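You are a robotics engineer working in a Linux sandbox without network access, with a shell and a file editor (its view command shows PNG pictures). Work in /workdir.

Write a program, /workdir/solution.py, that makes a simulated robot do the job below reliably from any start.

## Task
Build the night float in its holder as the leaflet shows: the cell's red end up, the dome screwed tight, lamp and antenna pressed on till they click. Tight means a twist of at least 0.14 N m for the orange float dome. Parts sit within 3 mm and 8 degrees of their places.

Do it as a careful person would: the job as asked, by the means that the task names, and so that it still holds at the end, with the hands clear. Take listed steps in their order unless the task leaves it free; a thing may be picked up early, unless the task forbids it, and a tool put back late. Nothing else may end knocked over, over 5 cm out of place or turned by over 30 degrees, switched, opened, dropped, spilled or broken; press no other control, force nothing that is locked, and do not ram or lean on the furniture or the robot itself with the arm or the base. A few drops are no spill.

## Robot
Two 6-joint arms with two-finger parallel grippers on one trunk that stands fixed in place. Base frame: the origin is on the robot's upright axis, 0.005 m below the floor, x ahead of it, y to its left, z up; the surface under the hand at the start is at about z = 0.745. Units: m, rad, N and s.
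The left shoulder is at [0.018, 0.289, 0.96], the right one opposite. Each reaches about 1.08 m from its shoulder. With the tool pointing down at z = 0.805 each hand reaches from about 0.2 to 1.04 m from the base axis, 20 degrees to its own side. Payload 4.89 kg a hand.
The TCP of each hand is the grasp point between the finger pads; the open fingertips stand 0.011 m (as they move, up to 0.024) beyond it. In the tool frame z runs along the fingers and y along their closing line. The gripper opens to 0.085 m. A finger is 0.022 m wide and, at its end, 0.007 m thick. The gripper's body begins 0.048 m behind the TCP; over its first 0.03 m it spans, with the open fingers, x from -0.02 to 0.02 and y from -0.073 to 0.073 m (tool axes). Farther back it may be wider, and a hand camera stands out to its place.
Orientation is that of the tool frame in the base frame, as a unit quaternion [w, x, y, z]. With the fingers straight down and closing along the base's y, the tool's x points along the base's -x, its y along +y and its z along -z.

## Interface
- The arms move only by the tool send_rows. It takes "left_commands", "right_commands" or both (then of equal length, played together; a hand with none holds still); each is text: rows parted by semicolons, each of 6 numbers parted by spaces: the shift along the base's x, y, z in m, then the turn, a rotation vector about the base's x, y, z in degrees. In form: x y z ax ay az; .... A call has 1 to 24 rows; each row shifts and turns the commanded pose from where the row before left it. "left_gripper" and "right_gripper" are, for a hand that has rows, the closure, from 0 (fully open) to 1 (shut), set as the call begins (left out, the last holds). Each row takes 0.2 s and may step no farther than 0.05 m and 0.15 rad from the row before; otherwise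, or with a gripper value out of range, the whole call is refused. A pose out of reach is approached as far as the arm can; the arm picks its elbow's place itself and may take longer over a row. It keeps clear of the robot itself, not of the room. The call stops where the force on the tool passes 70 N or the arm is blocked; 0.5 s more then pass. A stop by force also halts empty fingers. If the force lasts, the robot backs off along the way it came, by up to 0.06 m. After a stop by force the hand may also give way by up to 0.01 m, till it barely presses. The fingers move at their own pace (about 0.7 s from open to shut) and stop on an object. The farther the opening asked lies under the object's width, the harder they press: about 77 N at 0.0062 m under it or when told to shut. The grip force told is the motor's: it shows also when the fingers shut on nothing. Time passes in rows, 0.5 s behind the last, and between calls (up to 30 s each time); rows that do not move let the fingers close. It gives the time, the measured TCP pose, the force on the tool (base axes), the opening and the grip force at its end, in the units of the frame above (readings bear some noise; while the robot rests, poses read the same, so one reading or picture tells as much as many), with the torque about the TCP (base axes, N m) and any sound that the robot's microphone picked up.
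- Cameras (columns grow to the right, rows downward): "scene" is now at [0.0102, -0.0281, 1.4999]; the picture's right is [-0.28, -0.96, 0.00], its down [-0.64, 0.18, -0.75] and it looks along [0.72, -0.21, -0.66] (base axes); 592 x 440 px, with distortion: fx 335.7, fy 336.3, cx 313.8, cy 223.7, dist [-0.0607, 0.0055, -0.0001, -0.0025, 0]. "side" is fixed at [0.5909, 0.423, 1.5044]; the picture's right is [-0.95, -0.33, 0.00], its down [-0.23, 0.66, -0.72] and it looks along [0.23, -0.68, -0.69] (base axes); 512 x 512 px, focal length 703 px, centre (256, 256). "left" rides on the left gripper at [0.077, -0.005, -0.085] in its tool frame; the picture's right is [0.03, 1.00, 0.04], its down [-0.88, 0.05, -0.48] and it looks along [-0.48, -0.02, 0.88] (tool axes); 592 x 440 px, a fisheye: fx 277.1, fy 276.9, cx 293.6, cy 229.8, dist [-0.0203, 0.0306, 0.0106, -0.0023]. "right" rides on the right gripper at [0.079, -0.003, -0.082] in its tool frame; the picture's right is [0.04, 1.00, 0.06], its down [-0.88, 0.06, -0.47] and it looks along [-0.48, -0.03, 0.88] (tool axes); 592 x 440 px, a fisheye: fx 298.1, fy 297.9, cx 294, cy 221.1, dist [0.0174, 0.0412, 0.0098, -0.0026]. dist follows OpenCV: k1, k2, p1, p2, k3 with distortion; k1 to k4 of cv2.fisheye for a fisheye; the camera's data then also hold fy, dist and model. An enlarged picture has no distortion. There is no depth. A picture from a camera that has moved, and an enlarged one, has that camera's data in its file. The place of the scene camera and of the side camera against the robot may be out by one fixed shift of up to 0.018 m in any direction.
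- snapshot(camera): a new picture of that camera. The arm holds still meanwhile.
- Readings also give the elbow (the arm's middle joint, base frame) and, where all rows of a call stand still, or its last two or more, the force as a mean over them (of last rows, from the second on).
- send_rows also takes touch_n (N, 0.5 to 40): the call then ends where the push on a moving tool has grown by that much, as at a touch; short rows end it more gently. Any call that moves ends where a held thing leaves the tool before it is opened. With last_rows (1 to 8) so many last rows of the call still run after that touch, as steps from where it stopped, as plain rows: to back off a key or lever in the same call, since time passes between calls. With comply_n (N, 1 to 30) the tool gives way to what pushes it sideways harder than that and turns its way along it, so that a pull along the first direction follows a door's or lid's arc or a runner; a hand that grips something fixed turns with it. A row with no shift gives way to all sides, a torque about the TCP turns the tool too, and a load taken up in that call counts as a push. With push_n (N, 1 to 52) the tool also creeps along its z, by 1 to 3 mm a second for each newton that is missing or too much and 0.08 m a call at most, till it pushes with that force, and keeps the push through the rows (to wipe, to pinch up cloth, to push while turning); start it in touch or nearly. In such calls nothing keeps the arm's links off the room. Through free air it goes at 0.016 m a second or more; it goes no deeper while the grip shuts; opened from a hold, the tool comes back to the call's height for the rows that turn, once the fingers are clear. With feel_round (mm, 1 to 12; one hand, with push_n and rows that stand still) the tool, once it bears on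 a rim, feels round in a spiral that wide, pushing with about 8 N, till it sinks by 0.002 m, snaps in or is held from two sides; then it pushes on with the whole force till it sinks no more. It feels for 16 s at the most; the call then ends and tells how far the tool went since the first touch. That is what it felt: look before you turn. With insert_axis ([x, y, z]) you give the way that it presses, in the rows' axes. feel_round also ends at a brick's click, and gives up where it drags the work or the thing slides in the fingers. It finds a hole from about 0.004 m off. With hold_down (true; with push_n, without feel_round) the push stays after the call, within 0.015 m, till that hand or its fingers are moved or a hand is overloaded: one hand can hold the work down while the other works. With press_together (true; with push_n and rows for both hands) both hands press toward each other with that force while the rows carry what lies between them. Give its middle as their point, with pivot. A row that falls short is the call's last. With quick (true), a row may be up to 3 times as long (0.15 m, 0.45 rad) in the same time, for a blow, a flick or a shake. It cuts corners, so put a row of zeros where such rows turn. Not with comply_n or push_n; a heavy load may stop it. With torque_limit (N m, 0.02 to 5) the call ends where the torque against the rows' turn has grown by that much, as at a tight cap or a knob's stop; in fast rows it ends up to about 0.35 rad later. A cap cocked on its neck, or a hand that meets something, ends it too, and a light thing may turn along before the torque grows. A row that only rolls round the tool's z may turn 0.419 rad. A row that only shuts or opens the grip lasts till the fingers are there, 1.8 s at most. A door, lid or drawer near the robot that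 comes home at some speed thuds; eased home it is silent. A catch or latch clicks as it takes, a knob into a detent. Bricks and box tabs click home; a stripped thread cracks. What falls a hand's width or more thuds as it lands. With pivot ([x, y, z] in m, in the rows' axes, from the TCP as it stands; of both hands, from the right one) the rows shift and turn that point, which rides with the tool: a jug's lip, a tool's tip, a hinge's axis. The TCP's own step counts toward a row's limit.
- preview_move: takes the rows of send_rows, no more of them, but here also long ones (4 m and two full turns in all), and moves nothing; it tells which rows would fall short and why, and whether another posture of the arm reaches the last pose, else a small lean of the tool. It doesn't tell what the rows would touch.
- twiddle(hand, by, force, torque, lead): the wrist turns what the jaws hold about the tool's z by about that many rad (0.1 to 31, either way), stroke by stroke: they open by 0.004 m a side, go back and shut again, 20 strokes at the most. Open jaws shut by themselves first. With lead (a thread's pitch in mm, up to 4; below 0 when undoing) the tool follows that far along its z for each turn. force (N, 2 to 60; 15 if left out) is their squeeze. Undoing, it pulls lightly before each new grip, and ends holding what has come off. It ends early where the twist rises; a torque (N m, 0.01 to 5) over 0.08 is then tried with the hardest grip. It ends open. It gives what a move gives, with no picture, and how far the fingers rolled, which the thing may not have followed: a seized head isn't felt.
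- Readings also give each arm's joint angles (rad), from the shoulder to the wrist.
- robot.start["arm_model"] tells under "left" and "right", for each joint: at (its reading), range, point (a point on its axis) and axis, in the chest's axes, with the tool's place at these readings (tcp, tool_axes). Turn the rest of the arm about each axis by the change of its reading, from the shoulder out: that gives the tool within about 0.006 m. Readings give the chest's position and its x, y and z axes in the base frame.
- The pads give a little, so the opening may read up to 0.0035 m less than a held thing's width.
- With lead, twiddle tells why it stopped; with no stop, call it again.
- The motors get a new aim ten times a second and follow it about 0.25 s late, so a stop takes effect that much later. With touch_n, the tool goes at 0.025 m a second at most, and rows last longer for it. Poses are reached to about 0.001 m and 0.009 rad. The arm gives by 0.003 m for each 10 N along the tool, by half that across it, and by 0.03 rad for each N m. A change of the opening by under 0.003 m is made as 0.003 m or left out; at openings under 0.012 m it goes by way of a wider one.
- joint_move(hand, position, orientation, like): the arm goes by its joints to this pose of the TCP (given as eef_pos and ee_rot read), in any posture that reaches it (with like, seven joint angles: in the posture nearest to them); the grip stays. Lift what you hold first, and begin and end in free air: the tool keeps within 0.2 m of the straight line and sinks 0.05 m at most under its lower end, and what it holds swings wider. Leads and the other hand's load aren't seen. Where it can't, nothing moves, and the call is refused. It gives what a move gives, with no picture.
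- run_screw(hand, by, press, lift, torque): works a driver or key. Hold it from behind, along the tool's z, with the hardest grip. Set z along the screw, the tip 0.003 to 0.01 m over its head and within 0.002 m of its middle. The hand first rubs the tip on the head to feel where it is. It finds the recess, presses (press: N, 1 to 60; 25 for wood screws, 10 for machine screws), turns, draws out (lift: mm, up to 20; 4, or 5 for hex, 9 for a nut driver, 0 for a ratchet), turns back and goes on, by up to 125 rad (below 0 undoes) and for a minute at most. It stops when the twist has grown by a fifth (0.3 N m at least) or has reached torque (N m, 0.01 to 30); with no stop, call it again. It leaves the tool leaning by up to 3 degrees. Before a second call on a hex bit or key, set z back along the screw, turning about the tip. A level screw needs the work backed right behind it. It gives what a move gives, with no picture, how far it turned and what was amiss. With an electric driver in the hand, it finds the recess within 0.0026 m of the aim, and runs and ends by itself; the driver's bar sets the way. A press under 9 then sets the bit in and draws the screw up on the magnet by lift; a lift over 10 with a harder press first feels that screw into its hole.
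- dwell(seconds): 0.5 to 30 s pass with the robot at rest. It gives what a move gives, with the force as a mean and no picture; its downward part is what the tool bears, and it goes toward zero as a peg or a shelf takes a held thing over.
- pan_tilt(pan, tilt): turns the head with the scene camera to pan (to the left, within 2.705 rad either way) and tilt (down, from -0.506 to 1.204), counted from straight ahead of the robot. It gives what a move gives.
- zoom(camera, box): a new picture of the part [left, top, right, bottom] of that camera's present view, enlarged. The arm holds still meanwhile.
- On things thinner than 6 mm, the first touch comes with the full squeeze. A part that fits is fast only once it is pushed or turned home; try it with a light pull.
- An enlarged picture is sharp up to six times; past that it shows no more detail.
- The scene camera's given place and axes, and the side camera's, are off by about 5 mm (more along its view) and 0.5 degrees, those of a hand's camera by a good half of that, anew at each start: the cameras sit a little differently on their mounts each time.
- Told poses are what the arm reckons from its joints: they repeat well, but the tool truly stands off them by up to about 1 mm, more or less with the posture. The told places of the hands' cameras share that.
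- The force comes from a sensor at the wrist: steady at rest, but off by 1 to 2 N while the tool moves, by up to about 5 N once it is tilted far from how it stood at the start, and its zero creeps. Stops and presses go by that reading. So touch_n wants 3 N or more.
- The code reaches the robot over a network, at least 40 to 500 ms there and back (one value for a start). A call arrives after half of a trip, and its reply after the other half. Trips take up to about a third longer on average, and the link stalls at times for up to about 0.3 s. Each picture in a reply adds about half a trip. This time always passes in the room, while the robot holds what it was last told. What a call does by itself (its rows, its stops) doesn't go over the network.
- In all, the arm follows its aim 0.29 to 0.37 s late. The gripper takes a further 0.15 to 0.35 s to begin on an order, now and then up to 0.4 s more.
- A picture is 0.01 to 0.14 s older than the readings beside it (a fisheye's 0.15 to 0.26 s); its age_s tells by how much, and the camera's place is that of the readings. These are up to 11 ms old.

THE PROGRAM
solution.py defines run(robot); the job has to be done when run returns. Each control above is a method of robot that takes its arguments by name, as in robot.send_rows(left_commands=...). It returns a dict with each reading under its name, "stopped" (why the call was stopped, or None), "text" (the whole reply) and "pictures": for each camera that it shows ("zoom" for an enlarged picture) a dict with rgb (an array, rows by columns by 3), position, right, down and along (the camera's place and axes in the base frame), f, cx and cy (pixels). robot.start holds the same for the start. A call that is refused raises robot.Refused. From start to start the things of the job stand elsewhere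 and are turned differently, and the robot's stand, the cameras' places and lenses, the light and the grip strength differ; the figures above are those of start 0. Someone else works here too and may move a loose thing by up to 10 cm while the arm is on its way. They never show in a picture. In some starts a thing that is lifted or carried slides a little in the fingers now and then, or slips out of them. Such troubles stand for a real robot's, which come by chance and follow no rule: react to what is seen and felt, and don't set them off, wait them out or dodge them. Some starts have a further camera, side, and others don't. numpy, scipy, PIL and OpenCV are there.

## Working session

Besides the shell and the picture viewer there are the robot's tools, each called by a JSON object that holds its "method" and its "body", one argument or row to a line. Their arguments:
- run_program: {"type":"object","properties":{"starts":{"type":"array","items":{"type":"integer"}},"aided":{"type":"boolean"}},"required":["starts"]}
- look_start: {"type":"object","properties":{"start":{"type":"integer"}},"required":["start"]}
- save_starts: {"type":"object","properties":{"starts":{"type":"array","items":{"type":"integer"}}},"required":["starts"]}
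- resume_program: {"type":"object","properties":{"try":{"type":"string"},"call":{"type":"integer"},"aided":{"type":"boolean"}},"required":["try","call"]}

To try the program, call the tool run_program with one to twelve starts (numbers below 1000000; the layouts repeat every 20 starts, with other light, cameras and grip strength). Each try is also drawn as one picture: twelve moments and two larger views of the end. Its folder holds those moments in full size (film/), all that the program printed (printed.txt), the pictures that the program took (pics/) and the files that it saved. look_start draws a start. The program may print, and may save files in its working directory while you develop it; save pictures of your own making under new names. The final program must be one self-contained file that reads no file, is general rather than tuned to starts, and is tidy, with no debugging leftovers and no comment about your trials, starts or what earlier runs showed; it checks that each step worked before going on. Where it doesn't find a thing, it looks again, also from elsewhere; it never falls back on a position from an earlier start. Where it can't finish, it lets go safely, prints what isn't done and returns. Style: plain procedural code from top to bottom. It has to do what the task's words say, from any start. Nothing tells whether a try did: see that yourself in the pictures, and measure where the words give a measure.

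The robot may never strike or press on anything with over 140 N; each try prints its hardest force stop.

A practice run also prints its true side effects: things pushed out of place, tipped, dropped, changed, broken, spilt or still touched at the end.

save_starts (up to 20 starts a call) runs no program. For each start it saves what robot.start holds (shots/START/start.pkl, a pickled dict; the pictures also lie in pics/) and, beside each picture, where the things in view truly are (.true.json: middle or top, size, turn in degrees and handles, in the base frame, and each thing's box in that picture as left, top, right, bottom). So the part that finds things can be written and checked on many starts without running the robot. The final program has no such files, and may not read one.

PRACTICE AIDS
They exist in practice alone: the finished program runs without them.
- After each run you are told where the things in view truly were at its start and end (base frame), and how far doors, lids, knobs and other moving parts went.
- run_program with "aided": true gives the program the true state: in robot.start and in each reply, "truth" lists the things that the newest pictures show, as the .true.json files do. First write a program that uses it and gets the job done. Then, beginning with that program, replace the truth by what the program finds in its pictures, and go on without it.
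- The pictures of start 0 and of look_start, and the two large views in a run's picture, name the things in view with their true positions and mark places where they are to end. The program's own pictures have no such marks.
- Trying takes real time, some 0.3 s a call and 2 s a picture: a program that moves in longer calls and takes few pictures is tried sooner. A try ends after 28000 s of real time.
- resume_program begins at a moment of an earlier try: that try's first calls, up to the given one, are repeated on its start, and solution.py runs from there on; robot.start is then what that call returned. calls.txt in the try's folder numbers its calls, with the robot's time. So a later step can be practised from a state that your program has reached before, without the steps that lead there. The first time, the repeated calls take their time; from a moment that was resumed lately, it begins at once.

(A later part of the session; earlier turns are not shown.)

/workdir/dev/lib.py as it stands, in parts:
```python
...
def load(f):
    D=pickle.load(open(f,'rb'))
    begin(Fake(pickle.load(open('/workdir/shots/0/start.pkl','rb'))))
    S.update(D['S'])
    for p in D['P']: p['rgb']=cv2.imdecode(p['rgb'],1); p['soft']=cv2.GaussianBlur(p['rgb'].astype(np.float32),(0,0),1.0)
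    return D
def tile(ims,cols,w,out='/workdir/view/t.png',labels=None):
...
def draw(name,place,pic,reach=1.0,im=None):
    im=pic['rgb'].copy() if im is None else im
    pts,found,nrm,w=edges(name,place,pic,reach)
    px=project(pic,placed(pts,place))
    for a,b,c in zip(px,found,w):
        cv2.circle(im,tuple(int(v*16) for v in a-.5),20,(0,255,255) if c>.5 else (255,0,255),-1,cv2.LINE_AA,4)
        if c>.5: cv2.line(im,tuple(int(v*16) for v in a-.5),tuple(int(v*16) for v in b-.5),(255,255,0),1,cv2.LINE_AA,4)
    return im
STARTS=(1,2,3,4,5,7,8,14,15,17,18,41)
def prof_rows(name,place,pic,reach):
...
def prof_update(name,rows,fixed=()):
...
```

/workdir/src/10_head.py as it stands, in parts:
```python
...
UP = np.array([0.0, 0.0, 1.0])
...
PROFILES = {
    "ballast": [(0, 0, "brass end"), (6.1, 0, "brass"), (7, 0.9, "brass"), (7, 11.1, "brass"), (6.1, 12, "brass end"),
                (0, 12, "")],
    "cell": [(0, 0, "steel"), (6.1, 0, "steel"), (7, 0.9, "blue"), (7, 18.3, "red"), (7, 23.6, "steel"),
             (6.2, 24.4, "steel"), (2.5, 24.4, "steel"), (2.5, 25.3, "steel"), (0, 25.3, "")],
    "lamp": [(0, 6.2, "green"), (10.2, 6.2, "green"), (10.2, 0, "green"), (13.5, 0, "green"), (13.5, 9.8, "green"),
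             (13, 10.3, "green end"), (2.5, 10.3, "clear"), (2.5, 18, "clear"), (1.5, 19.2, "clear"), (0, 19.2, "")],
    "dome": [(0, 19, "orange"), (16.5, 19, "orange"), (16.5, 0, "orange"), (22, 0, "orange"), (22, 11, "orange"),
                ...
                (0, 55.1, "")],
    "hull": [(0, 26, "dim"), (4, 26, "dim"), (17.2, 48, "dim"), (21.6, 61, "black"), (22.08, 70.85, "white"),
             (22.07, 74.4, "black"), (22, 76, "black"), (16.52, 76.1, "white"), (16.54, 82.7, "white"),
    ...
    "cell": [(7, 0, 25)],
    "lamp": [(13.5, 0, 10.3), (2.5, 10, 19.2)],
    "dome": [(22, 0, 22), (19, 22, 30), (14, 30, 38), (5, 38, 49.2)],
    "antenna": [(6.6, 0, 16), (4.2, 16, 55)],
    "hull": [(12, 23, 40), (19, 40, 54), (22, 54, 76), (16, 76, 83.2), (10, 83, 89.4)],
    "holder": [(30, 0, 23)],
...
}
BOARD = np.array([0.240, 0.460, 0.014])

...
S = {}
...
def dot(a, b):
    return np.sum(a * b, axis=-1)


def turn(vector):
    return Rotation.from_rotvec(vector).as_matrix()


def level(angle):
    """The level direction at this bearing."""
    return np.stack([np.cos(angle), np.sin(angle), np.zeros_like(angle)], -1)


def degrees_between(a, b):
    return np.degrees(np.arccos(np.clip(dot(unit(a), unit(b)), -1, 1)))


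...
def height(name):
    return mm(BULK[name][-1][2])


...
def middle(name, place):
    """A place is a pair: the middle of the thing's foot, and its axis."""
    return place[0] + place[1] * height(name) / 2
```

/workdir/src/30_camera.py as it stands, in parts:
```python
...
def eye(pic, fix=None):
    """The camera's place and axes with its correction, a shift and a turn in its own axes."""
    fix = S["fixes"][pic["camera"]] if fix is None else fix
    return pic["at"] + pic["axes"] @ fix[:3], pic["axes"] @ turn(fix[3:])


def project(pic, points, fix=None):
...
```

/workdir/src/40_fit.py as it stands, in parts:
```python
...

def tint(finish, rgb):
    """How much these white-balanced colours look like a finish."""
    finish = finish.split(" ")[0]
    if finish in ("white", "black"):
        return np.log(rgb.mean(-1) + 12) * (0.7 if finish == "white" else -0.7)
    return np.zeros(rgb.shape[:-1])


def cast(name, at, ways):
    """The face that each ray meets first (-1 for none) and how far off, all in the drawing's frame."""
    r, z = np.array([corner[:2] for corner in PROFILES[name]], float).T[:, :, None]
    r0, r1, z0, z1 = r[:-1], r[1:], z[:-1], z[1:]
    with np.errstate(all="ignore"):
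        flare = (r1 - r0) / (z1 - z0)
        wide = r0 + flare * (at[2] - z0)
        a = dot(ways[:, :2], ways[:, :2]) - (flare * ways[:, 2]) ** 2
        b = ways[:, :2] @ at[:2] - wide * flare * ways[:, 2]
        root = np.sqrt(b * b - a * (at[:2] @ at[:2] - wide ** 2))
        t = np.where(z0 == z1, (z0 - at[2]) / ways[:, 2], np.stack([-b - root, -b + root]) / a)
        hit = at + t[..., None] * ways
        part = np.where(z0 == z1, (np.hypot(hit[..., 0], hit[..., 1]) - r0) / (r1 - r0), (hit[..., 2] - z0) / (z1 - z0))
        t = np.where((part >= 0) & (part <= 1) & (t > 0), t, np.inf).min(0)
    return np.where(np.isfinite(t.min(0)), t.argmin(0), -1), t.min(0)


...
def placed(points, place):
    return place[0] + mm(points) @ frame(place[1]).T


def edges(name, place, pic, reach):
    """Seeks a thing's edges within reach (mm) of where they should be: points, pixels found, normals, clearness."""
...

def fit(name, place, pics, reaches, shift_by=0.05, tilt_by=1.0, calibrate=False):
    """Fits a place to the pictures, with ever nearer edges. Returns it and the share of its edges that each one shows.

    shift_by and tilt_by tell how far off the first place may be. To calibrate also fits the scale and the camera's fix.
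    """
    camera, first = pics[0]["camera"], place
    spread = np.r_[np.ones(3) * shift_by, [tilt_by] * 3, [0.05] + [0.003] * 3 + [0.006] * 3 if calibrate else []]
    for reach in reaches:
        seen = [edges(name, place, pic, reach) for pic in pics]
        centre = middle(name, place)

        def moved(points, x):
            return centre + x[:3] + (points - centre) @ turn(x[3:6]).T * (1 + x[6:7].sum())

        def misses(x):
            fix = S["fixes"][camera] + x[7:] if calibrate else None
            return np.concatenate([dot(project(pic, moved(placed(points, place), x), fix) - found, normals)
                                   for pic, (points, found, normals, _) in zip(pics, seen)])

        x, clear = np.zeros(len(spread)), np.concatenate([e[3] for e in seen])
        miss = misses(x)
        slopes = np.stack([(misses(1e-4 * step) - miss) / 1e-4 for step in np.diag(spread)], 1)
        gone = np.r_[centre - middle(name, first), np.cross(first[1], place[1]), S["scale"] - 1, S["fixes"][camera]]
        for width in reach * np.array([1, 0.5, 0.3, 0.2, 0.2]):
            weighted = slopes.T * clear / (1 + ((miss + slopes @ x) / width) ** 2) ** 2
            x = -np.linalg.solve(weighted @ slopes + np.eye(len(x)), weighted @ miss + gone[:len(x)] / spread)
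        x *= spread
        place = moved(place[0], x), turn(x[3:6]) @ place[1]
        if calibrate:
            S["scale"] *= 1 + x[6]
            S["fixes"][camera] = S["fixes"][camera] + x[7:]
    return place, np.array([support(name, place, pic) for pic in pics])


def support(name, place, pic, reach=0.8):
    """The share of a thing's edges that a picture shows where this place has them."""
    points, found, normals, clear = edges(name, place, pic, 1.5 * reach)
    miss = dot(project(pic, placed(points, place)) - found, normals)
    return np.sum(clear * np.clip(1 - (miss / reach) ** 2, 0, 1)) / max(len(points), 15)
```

View /workdir/view/t.png

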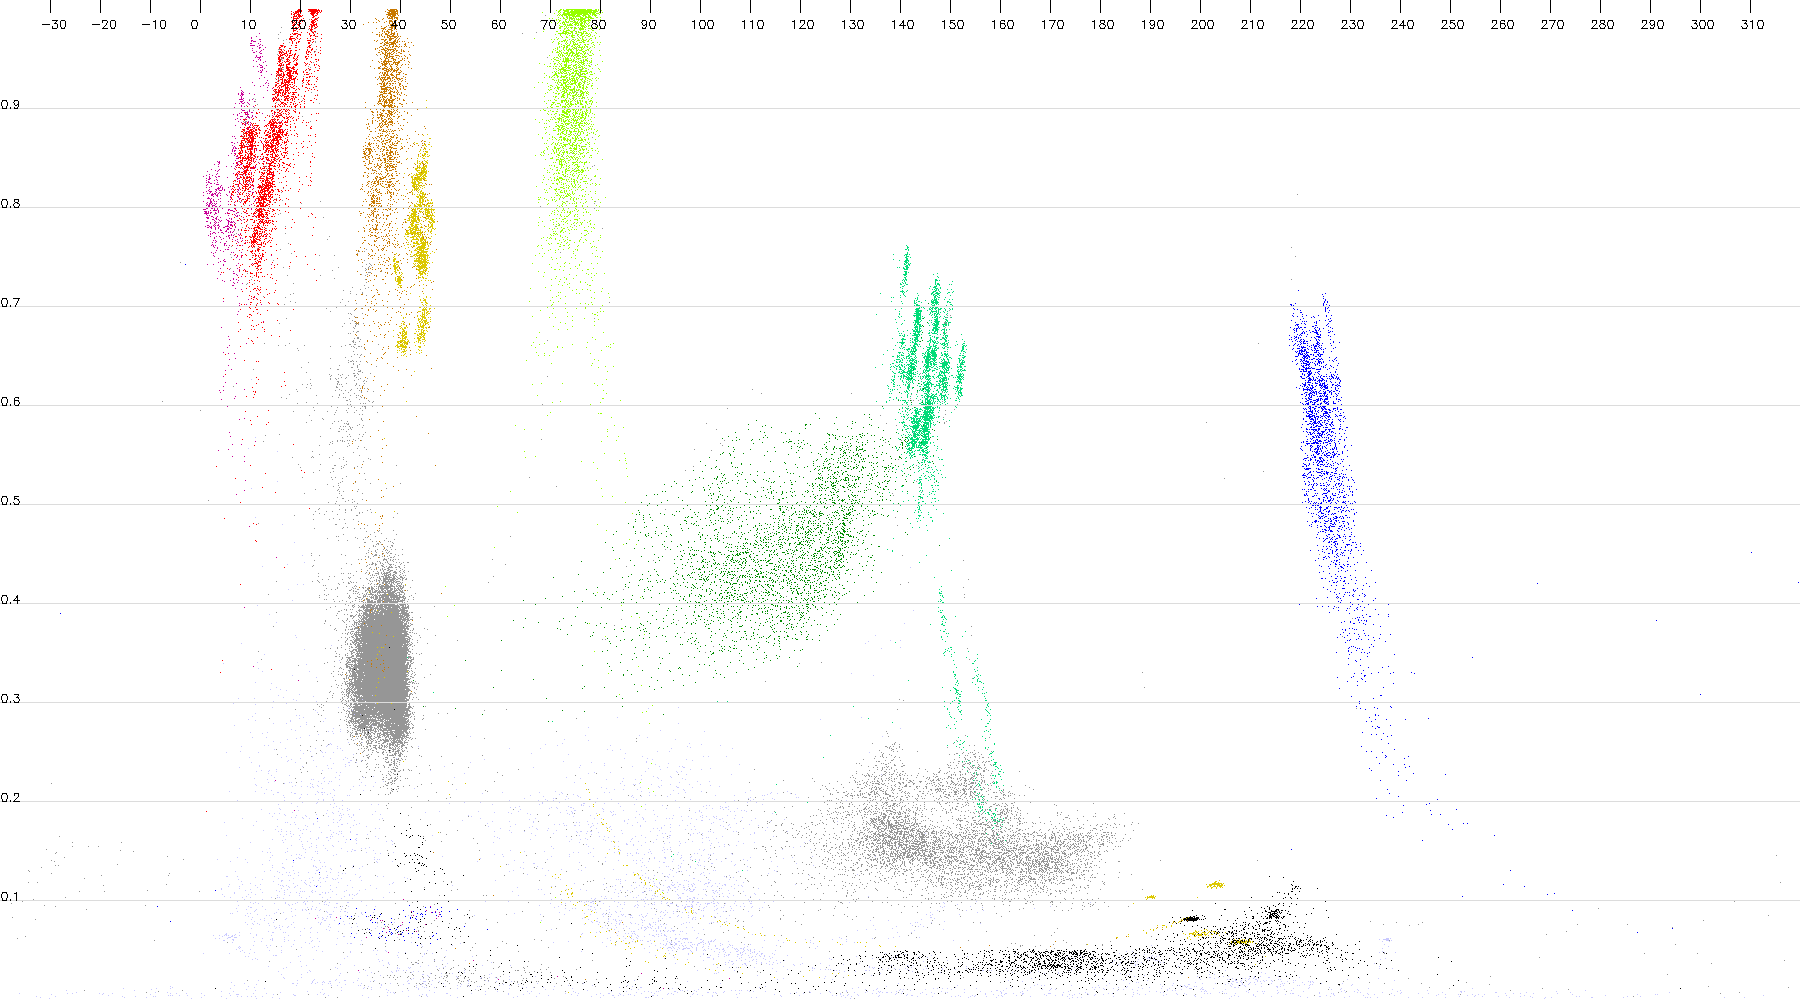

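```bash
cd /workdir && python3 - <<'E'
s=open('/workdir/src/10_head.py').read()
s=s.replace('"brass end"','"brass"').replace('"green end"','"green"').replace('"steel"','"pale"').replace('"clear"','"pale"')
s=s.replace('''BOARD = np''','''# The coloured finishes: their range of hue in degrees, and the saturations from which they begin and fully count.
TINTS = {"brass": (34, 52, 0.43, 0.58), "blue": (212, 250, 0.14, 0.32), "red": (-20, 14, 0.3, 0.55),
         "green": (90, 165, 0.24, 0.38), "orange": (-5, 24, 0.42, 0.64), "lime": (64, 84, 0.42, 0.62),
         "wood": (22, 50, 0.1, 0.2)}
BOARD = np''')
open('/workdir/src/10_head.py','w').write(s)
s=open('/workdir/src/40_fit.py').read()
i=s.index('def tint'); j=s.index('def cast')
s=s[:i]+'''def tint(finish, rgb):
    """How much these white-balanced colours look like a finish."""
    if finish in ("white", "black", "pale"):
        return np.log(rgb.min(-1) + 12) * (-0.8 if finish == "black" else 0.8)
    if finish not in TINTS:
        return np.zeros(rgb.shape[:-1])
    first, last, weak, strong = TINTS[finish]
    hue, saturation, value = cv2.split(cv2.cvtColor(rgb.astype(np.float32), cv2.COLOR_RGB2HSV))
    off = np.abs((hue - (first + last) / 2 + 180) % 360 - 180) - (last - first) / 2
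    return np.clip(1 - off / 7, 0, 1) * np.clip((saturation * value / (value + 10) - weak) / (strong - weak), 0, 1)


'''+s[j:]
open('/workdir/src/40_fit.py','w').write(s)
E
rm -f view/t.png; cat > dev/f4.py <<'E'
exec(open('/workdir/dev/lib.py').read())
CAL=pickle.load(open('dev/cal.pkl','rb'))
ims=[]
for nm in sys.argv[1].split(','):
    sets=[]
    for n in STARTS:
        D=load(f'runs/013_start{n}/data.pkl'); T=D['T']
        if (n,nm) in((5,'dome'),(17,'cell')): continue
        P=[p for p in D['P'] if p['tag']==nm]; S.update(CAL[n]); pl=S['things'][nm]
        if T[nm]['tilt']>2:
            t=np.radians(T[nm]['tilt']); c=np.array(T[nm]['centre'])
            pl=max((fit(nm,(c-a*height(nm)/2,a),P,(5,3,2)) for a in np.sin(t)*level(np.arange(8)*np.pi/4)+np.cos(t)*UP),key=lambda f:f[1].sum())[0]
        if len(P)>=2: sets.append([n,P,pl,T[nm],S['things']['hull'][0][2]])
    for it in range(3):
        rows=[]
        for s in sets:
            n,P,pl,t,bz=s; S.update(CAL[n])
            pl,sup=fit(nm,pl,P,(3,2,1,1) if it==0 else (1,1)); s[2]=pl
            rows+=[prof_rows(nm,pl,p,1.0) for p in P]
            if it==2: print(n,nm,sup.round(2),'mid',((middle(nm,pl)-t['centre'])*1000).round(1),'tilt %.1f'%degrees_between(pl[1],UP),t['tilt'],'foot over board %.1f'%((pl[0][2]-bz)*1000))
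            if it==2 and n in(1,8): ims+=[draw(nm,pl,p)[100:500,100:500] if nm in('ballast','cell','lamp') else draw(nm,pl,p) for p in P]
        sd=prof_update(nm,rows,fixed=[(i,1) for i,c in enumerate(PROFILES[nm]) if c[1]==0])
    print(PROFILES[nm]); print(sd.T.round(2))
tile(ims,6,320)
E
time python3 dev/f4.py ballast,cell,lamp,dome,antenna
```

```text
1 ballast [0.97 0.99 0.34] mid [-0.7 -1.2 -1.1] tilt 0.2 0 foot over board -0.7
2 ballast [0.98 0.77 0.99] mid [ 1.   1.1 -0.9] tilt 0.3 0 foot over board -0.1
3 ballast [0.98 0.95 0.98] mid [ 1.   0.8 -0.2] tilt 0.7 0 foot over board -0.0
4 ballast [0.9  0.73 0.96] mid [ 0.5 -1.6 -1.1] tilt 0.4 0 foot over board -0.8
5 ballast [0.96 0.77 0.97] mid [-0.5  0.2 -0.3] tilt 1.0 0 foot over board -0.2
7 ballast [0.85 0.73 0.91] mid [ 0.6  0.3 -0.4] tilt 1.9 0 foot over board -0.6
8 ballast [0.96 0.97 0.91] mid [ 0.2  0.3 -0.2] tilt 0.1 0 foot over board 0.1
14 ballast [0.97 0.31 0.98] mid [ 0.5 -0.5  0.6] tilt 0.3 0 foot over board 0.6
15 ballast [0.98 0.72 0.91] mid [0.6 0.1 0.2] tilt 0.5 0 foot over board -0.5
17 ballast [0.62 0.62 0.56] mid [-0.  -0.3 -0.8] tilt 174.8 180 foot over board -3.1
18 ballast [0.89 0.99 0.72] mid [-0.3 -0.  -0.2] tilt 0.2 0 foot over board -0.4
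41 ballast [0.95 0.97 0.95] mid [-1.   0.4 -0.7] tilt 0.3 0 foot over board -0.3
[(0.0, 0.0, 'brass'), (6.1, 0.0, 'brass'), (6.89, 0.63, 'brass'), (6.99, 11.31, 'brass'), (6.1, 12.0, 'brass'), (0.0, 12.0, '')]
[[0.   1.   0.07 0.07 1.   0.  ]
 [0.   0.   0.39 0.37 1.   1.  ]]
1 cell [0.78 0.79 0.76] mid [-0.2 -0.9 -1.1] tilt 89.9 90 foot over board -7.1
2 cell [0.93 0.78 0.88] mid [ 0.5  0.9 -0.5] tilt 0.3 0 foot over board -0.4
3 cell [0.89 0.94 0.75] mid [ 0.7  0.2 -0. ] tilt 0.5 0 foot over board -0.2
4 cell [0.91 0.9  0.54] mid [ 0.4 -0.7 -0.8] tilt 0.4 0 foot over board -0.7
5 cell [0.9  0.77 0.5 ] mid [ 0.2 -0.3 -1.1] tilt 0.3 0 foot over board -0.4
7 cell [0.9  0.75 0.79] mid [ 0.5 -0.5 -0.8] tilt 0.6 0 foot over board -0.7
8 cell [0.72 0.75 0.65] mid [-0.1 -0.5 -0.5] tilt 0.7 0 foot over board -0.3
14 cell [0.72 0.78 0.62] mid [-0.  -0.1 -0.6] tilt 0.2 0 foot over board -0.2
15 cell [0.89 0.88 0.33] mid [ 0.9  0.4 -0.5] tilt 0.2 0 foot over board -0.5
18 cell [0.74 0.92 0.91] mid [-0.  -0.  -0.3] tilt 0.3 0 foot over board -0.2
41 cell [0.94 0.78 0.86] mid [-0.7  0.5 -0.6] tilt 32.0 32 foot over board -10.6
[(0.0, 0.0, 'pale'), (6.05, 0.0, 'pale'), (7.03, 1.13, 'blue'), (7.06, 18.2, 'red'), (6.96, 23.53, 'pale'), (6.37, 24.42, 'pale'), (2.5, 24.4, 'pale'), (2.42, 24.99, 'pale'), (0.0, 25.3, '')]
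[[0.   0.51 0.07 0.07 0.06 0.51 1.   1.   0.  ]
 [0.   0.   0.34 0.31 0.29 0.65 1.   0.84 1.  ]]
1 lamp [0.9  0.98 0.85] mid [-0.1  0.6  0.2] tilt 0.0 0 foot over board 0.2
2 lamp [0.89 0.98 0.9 ] mid [ 0.4 -0.4 -0.8] tilt 0.3 0 foot over board -0.7
3 lamp [0.96 0.91 0.92] mid [ 0.9 -0.1  0. ] tilt 0.5 0 foot over board -0.3
4 lamp [0.83 0.82 0.83] mid [-0.3 -1.  -0.9] tilt 1.4 0 foot over board -1.1
5 lamp [0.89 0.57 0.89] mid [ 0.1 -0.1 -1.4] tilt 0.8 0 foot over board -0.8
7 lamp [0.89 0.96 0.97] mid [0.  0.5 0.9] tilt 0.5 0 foot over board 0.1
8 lamp [0.88 0.81 0.9 ] mid [ 0.4 -0.7 -1.2] tilt 0.2 0 foot over board -1.3
14 lamp [0.91 0.92 0.55] mid [-0.1  0.   0.1] tilt 0.3 0 foot over board -0.6
15 lamp [0.87 0.94 0.81] mid [ 0.4 -0.5 -0.3] tilt 0.4 0 foot over board -0.5
17 lamp [0.88 0.91 0.84] mid [ 0.   0.1 -0.2] tilt 0.3 0 foot over board -0.4
18 lamp [0.92 0.96 0.96] mid [ 1.1  0.3 -0.4] tilt 0.3 0 foot over board -0.3
41 lamp [0.85 0.95 0.9 ] mid [ 0.4 -0.1 -0.5] tilt 0.2 0 foot over board -0.6
[(0.0, 6.2, 'green'), (10.2, 6.2, 'green'), (10.2, -0.0, 'green'), (13.27, -0.0, 'green'), (13.47, 10.49, 'green'), (13.0, 10.3, 'green'), (2.89, 11.26, 'pale'), (2.42, 18.76, 'pale'), (1.64, 19.31, 'pale'), (0.0, 19.2, '')]
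[[0.   1.   1.   0.08 0.05 1.   0.08 0.09 1.   0.  ]
 [1.   1.   0.   0.   0.18 1.   0.28 0.27 1.   1.  ]]
1 dome [0.99 0.91 0.93] mid [ 0.5 -0.3  0.5] tilt 0.2 0 foot over board -12.7
2 dome [0.97 0.92 0.97] mid [ 0.   0.1 -1.2] tilt 0.1 0 foot over board -0.5
3 dome [0.96 0.89 0.97] mid [0.3 0.  0.3] tilt 0.1 0 foot over board 0.3
4 dome [0.9  0.92 0.95] mid [-0.8 -1.  -0.4] tilt 0.2 0 foot over board -0.8
7 dome [0.95 0.95 0.92] mid [0.  0.1 0.5] tilt 0.2 0 foot over board 0.1
8 dome [0.95 0.87 0.95] mid [ 0.5 -0.2 -0.3] tilt 19.6 20 foot over board -7.2
14 dome [0.93 0.97 0.96] mid [-0.3 -1.1 -0.4] tilt 0.2 0 foot over board -0.3
15 dome [0.86 0.93 0.98] mid [-0.   0.1  0.8] tilt 0.2 0 foot over board 0.1
17 dome [0.97 0.89 0.9 ] mid [-0.2 -0.2  0. ] tilt 0.4 0 foot over board -0.3
18 dome [0.93 0.96 0.99] mid [ 0.8 -0.2  0.5] tilt 0.1 0 foot over board 0.2
41 dome [0.97 0.86 0.94] mid [ 1.  -1.   0.1] tilt 0.1 0 foot over board -13.1
[(0.0, 19.0, 'orange'), (16.5, 19.0, 'orange'), (16.5, 0.0, 'orange'), (21.98, 0.0, 'orange'), (22.0, 12.91, 'orange'), (21.11, 18.33, 'orange'), (18.89, 23.63, 'orange'), (15.16, 29.57, 'orange'), (6.57, 40.12, 'orange'), (3.92, 40.08, 'pale'), (3.92, 48.24, 'pale'), (3.16, 49.12, 'pale'), (-0.0, 49.2, '')]
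[[0.   1.   1.   0.07 0.06 0.13 0.32 0.48 0.72 0.08 0.09 0.62 0.  ]
 [1.   1.   0.   0.   0.59 0.43 0.61 0.68 0.76 0.23 0.22 0.68 1.  ]]
1 antenna [0.97 0.97 0.93] mid [-0.3 -0.3  0.3] tilt 0.2 0 foot over board 0.4
2 antenna [0.97 0.98 0.97] mid [ 0.2 -0.  -1.1] tilt 0.1 0 foot over board -0.4
3 antenna [0.97 0.97 0.95] mid [ 0.7 -0.6  0.1] tilt 0.2 0 foot over board 0.3
4 antenna [0.97 0.61 0.96] mid [-0.6 -0.  -0.5] tilt 0.3 0 foot over board -0.7
5 antenna [0.96 0.91 0.98] mid [ 0.3  0.  -0.6] tilt 0.1 0 foot over board -0.6
7 antenna [0.97 0.98 0.98] mid [0.8 0.8 0.7] tilt 0.0 0 foot over board 0.3
8 antenna [0.98 0.98 0.99] mid [ 0.6  0.  -0.8] tilt 0.1 0 foot over board -0.9
14 antenna [0.97 0.96 0.92] mid [-0.2 -0.1 -0.6] tilt 0.1 0 foot over board -0.5
15 antenna [0.97 0.94 0.96] mid [ 0.5 -0.4  0.5] tilt 0.1 0 foot over board 0.1
17 antenna [0.97 0.96 0.93] mid [0.5 0.1 0.4] tilt 0.1 0 foot over board 0.2
18 antenna [0.98 0.93 0.86] mid [1.1 0.3 0.2] tilt 0.1 0 foot over board -0.2
41 antenna [0.97 0.99 0.96] mid [ 0.3 -0.9 -0. ] tilt 0.1 0 foot over board 0.0
[(0.0, 9.0, 'lime'), (4.2, 9.0, 'lime'), (4.2, -0.0, 'lime'), (6.5, -0.0, 'lime'), (6.55, 13.67, 'lime'), (2.91, 16.53, 'lime'), (2.9, 38.39, 'lime'), (4.27, 41.59, 'lime'), (4.45, 53.44, 'lime'), (3.04, 55.35, 'lime'), (0.0, 55.1, '')]
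[[0.   1.   1.   0.07 0.06 0.11 0.08 0.08 0.07 0.62 0.  ]
 [1.   1.   0.   0.   0.25 1.   0.84 0.35 0.23 0.74 1.  ]]
real	0m26.111s
user	0m25.614s
sys	0m0.499s
```

View /workdir/view/t.png

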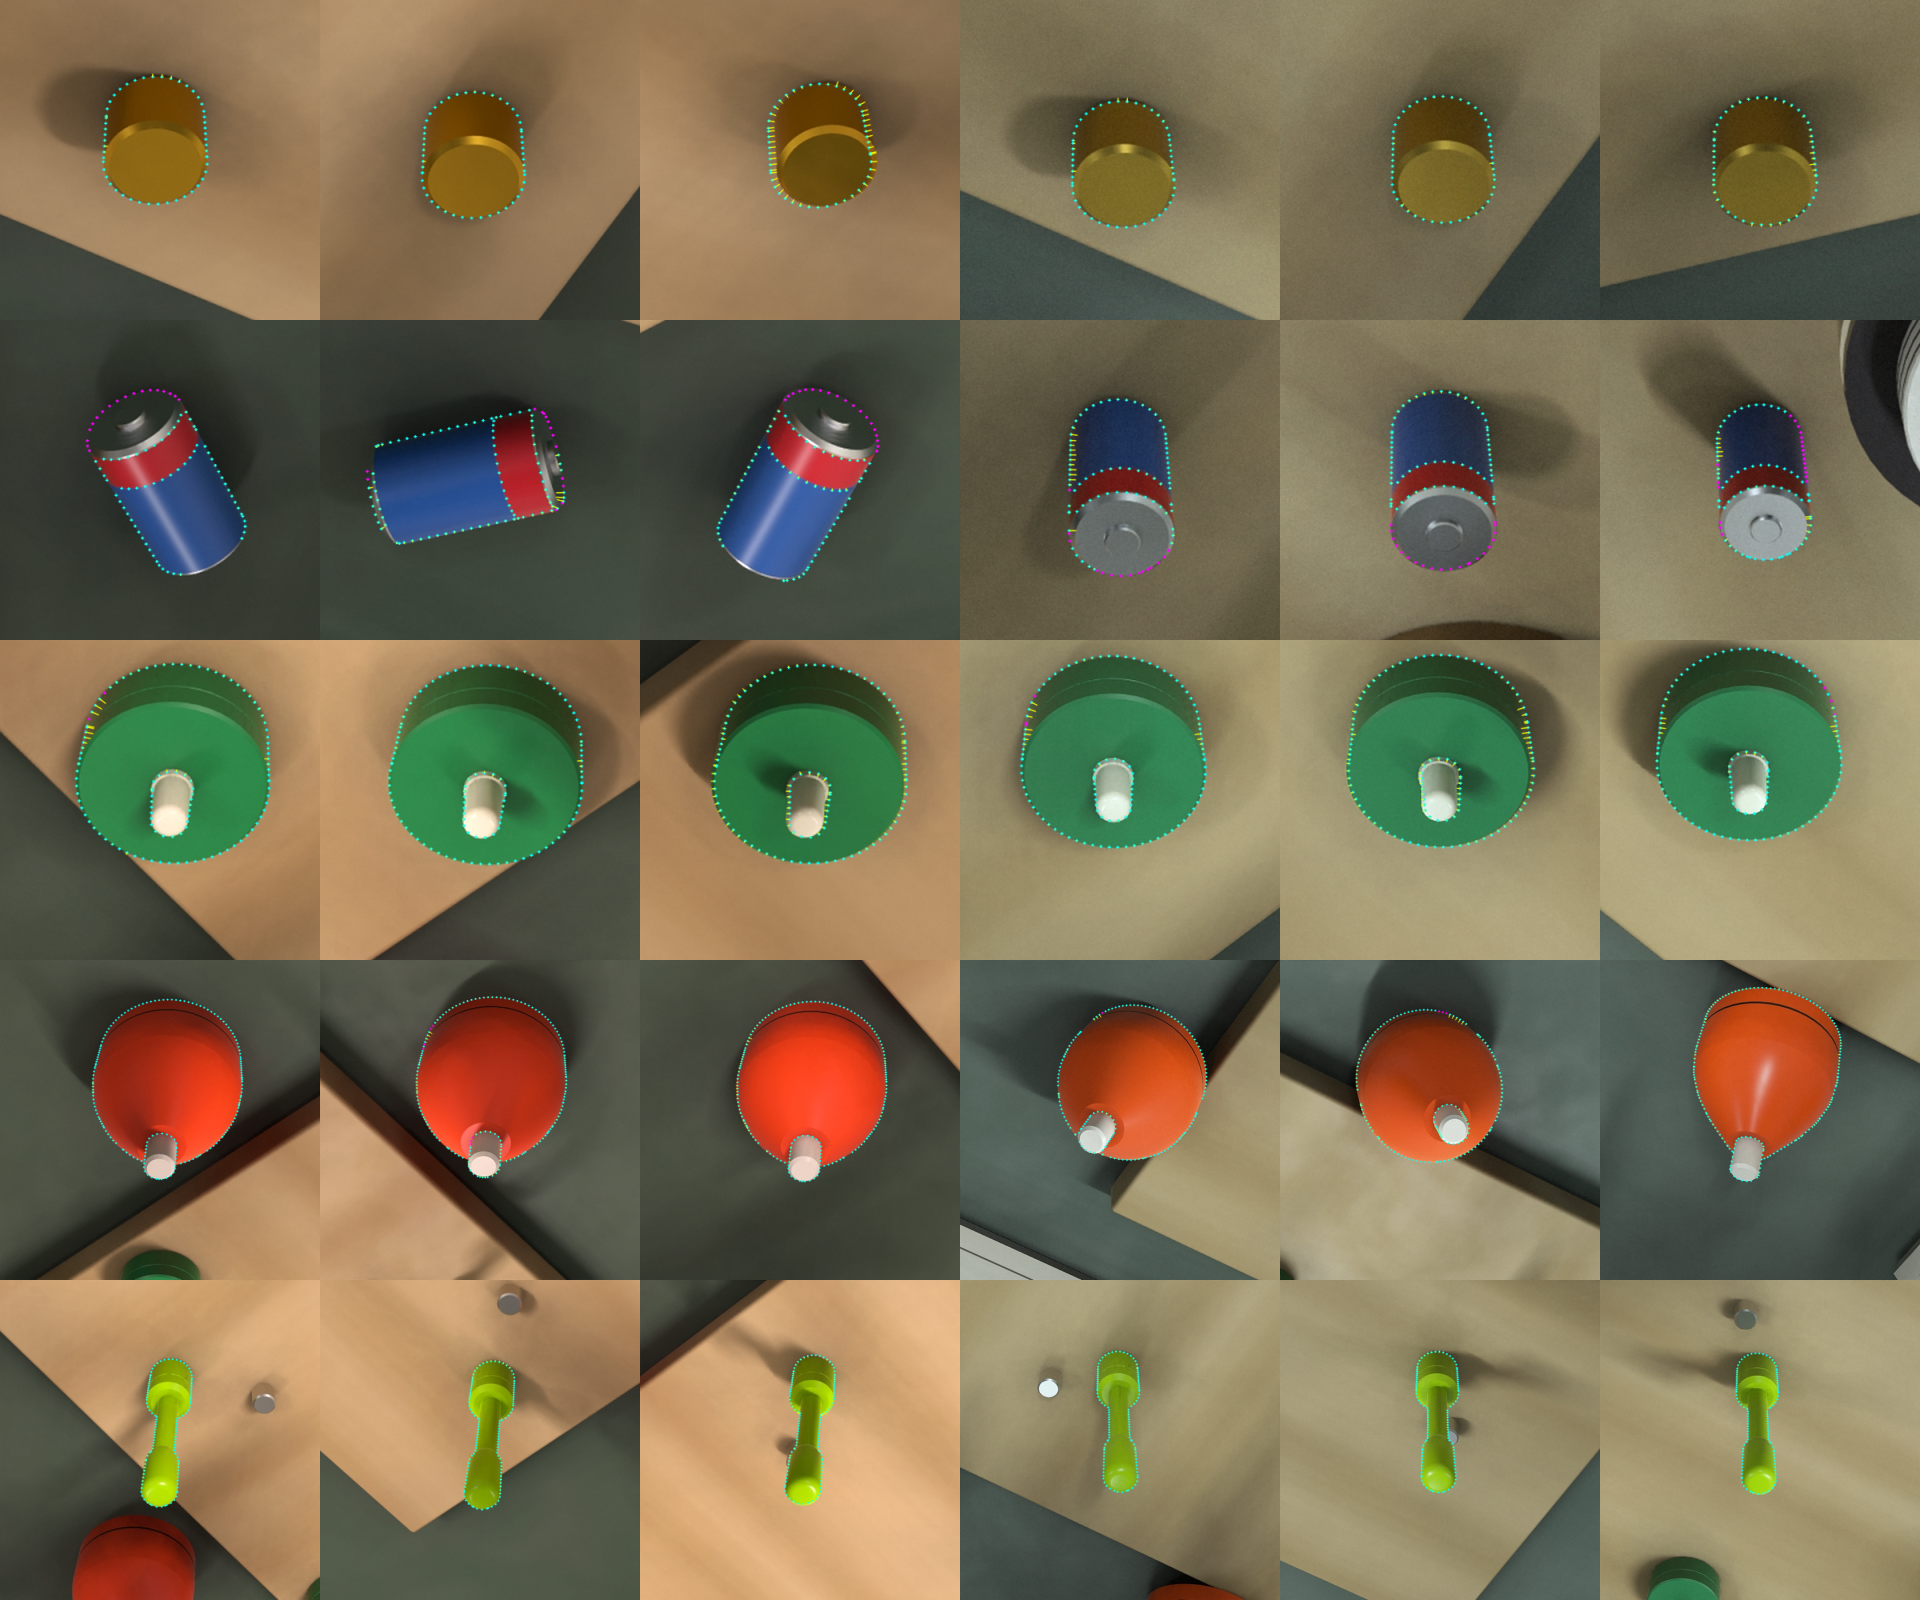

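```bash
cd /workdir && python3 - <<'E'
s=open('/workdir/src/10_head.py').read()
i=s.index('    "ballast": [(0, 0'); j=s.index('    "hull": [(0, 26')
s=s[:i]+'''    "ballast": [(0, 0, "brass"), (6.1, 0, "brass"), (6.97, 0.8, "brass"), (6.97, 11.2, "brass"), (6.1, 12, "brass"),
                (0, 12, "")],
    "cell": [(0, 0, "pale"), (6.1, 0, "pale"), (7, 1.1, "blue"), (7.05, 18.2, "red"), (7, 23.5, "pale"),
             (6.3, 24.4, "pale"), (2.5, 24.4, "pale"), (2.4, 25.2, "pale"), (0, 25.2, "")],
    "lamp": [(0, 6.2, "green"), (10.2, 6.2, "green"), (10.2, 0, "green"), (13.35, 0, "green"), (13.47, 10.4, "green"),
             (12.7, 11, "green"), (2.9, 11, "pale"), (2.42, 18.6, "pale"), (1.6, 19.3, "pale"), (0, 19.3, "")],
    "dome": [(0, 19, "orange"), (16.5, 19, "orange"), (16.5, 0, "orange"), (22, 0, "orange"), (22, 12.9, "orange"),
             (21.1, 18.3, "orange"), (18.9, 23.6, "orange"), (15.15, 29.6, "orange"), (6.6, 40.1, "orange"),
             (3.92, 40.1, "pale"), (3.92, 48.25, "pale"), (3.2, 49.15, "pale"), (0, 49.15, "")],
    "antenna": [(0, 9, "lime"), (4.2, 9, "lime"), (4.2, 0, "lime"), (6.5, 0, "lime"), (6.55, 13.7, "lime"),
                (2.9, 15, "lime"), (2.9, 38.4, "lime"), (4.3, 41.6, "lime"), (4.45, 53.4, "lime"), (3, 55.2, "lime"),
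                (0, 55.2, "")],
'''+s[j:]
s=s.replace('"lamp": [(13.5, 0, 10.3), (2.5, 10, 19.2)]','"lamp": [(13.5, 0, 11), (2.5, 11, 19.2)]').replace('"antenna": [(6.6, 0, 16), (4.2, 16, 55)]','"antenna": [(6.5, 0, 14), (4.4, 14, 55)]').replace('(22, 54, 76), (16, 76, 83.2)','(22, 54, 76), (16.5, 76, 83.2)')
open('/workdir/src/10_head.py','w').write(s)
s=open('/workdir/src/40_fit.py').read()
i=s.index('def fit('); j=s.index('def support')
s=s[:i]+'''def fit(name, place, pics, reaches, shift_by=0.05, tilt_by=1.0, calibrate=False):
    """Fits a place to ever nearer edges in the pictures. Returns it and the share of its edges that each one shows.

    shift_by and tilt_by tell how far off the first place may be. Each picture may drift a little as a whole, as the
    arm's posture puts it out. To calibrate also fits the kit's scale and the camera's correction.
    """
    camera, first, drift = pics[0]["camera"], place, np.zeros(2 * len(pics))
    spread = np.r_[drift + 3, np.ones(3) * shift_by, [tilt_by] * 3, [0.05] + [0.003] * 3 + [0.006] * 3 if calibrate else []]

    def drifted(by):
        return [dict(pic, centre=pic["centre"] + pair) for pic, pair in zip(pics, by.reshape(-1, 2))]

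    def moved(points, x):
        centre = middle(name, place)
        return centre + x[:3] + (points - centre) @ turn(x[3:6]).T * (1 + x[6:7].sum())

    def misses(change):
        more, x = np.split(change * spread, [len(drift)])
        fix = S["fixes"][camera] + x[7:] if calibrate else None
        return np.concatenate([dot(project(pic, moved(placed(points, place), x), fix) - found, normals)
                               for pic, (points, found, normals, _) in zip(drifted(drift + more), seen)])

    for reach in reaches:
        seen = [edges(name, place, pic, reach) for pic in drifted(drift)]
        change, clear = np.zeros(len(spread)), np.concatenate([e[3] for e in seen])
        miss = misses(change)
        slopes = np.stack([(misses(1e-4 * step) - miss) / 1e-4 for step in np.eye(len(spread))], 1)
        gone = np.r_[drift, middle(name, place) - middle(name, first), np.cross(first[1], place[1]), S["scale"] - 1,
                     S["fixes"][camera]][:len(spread)] / spread
        for width in reach * np.array([1, 0.5, 0.3, 0.2, 0.2]):
            weighted = slopes.T * clear / (1 + ((miss + slopes @ change) / width) ** 2) ** 2
            change = -np.linalg.solve(weighted @ slopes + np.eye(len(spread)), weighted @ miss + gone)
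        more, x = np.split(change * spread, [len(drift)])
        place, drift = (moved(place[0], x), turn(x[3:6]) @ place[1]), drift + more
        if calibrate:
            S["scale"] *= 1 + x[6]
            S["fixes"][camera] = S["fixes"][camera] + x[7:]
    return place, np.array([support(name, place, pic) for pic in drifted(np.clip(drift, -12, 12))])


'''+s[j:]
open('/workdir/src/40_fit.py','w').write(s)
E
rm -f view/t.png; cat > dev/v2.py <<'E'
exec(open('/workdir/dev/lib.py').read())
CAL=pickle.load(open('dev/cal.pkl','rb'))
D=load(f'runs/013_start17/data.pkl'); S.update(CAL[17]); nm='ballast'
P=[p for p in D['P'] if p['tag']==nm]
pl,sup=fit(nm,S['things'][nm],P,(3,2,1,1)); print(pl,sup)
ims=[draw(nm,pl,p)[150:450,150:450] for p in P]
for p in P:
    h=cv2.cvtColor((p['soft']*S['gains']['left']).astype(np.float32),cv2.COLOR_RGB2HSV); c=project(p,middle(nm,pl)).astype(int)
    print(h[c[1]-70:c[1]+70:10,c[0]].T.round(2))
    ims.append(np.repeat((tint('brass',p['soft']*S['gains']['left'])*255).astype(np.uint8)[150:450,150:450,None],3,2))
tile(ims,3,400)
E
python3 dev/v2.py
```

```text
(array([0.9213, 0.1467, 0.7306]), array([-0.0663,  0.0183,  0.9976])) [0.62   0.5819 0.6297]
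[[ 55.16  56.38  56.31  54.22  54.15  41.04  41.09  41.85  41.03  41.37  41.11  41.63  41.48  41.19]
 [  0.9    0.9    0.9    0.89   0.91   0.83   0.83   0.84   0.82   0.83   0.84   0.84   0.83   0.84]
 [ 42.91  42.04  41.57  43.33  42.52 111.28 133.91 134.43 138.36 135.23 135.37 135.16 136.9  139.01]]
[[ 54.43  53.22  52.92  53.42  55.79  41.67  41.05  40.75  41.2   40.67  40.57  40.83  40.41  40.58]
 [  0.96   0.97   0.89   0.92   0.91   0.79   0.86   0.86   0.84   0.82   0.83   0.85   0.85   0.84]
 [ 38.1   39.38  42.34  42.    40.83 160.57 120.66 119.47 120.37 122.99 122.99 122.51 123.05 124.47]]
[[ 54.51  56.03  53.81  55.33  53.28  41.3   40.14  39.99  40.5   40.43  39.72  39.7   39.45  39.91]
 [  0.96   0.92   0.97   0.98   0.93   0.83   0.85   0.84   0.85   0.84   0.85   0.84   0.84   0.84]
 [ 35.01  37.67  36.81  35.84  38.65 112.34 126.14 128.23 126.05 130.91 131.17 133.83 135.7  136.04]]
```

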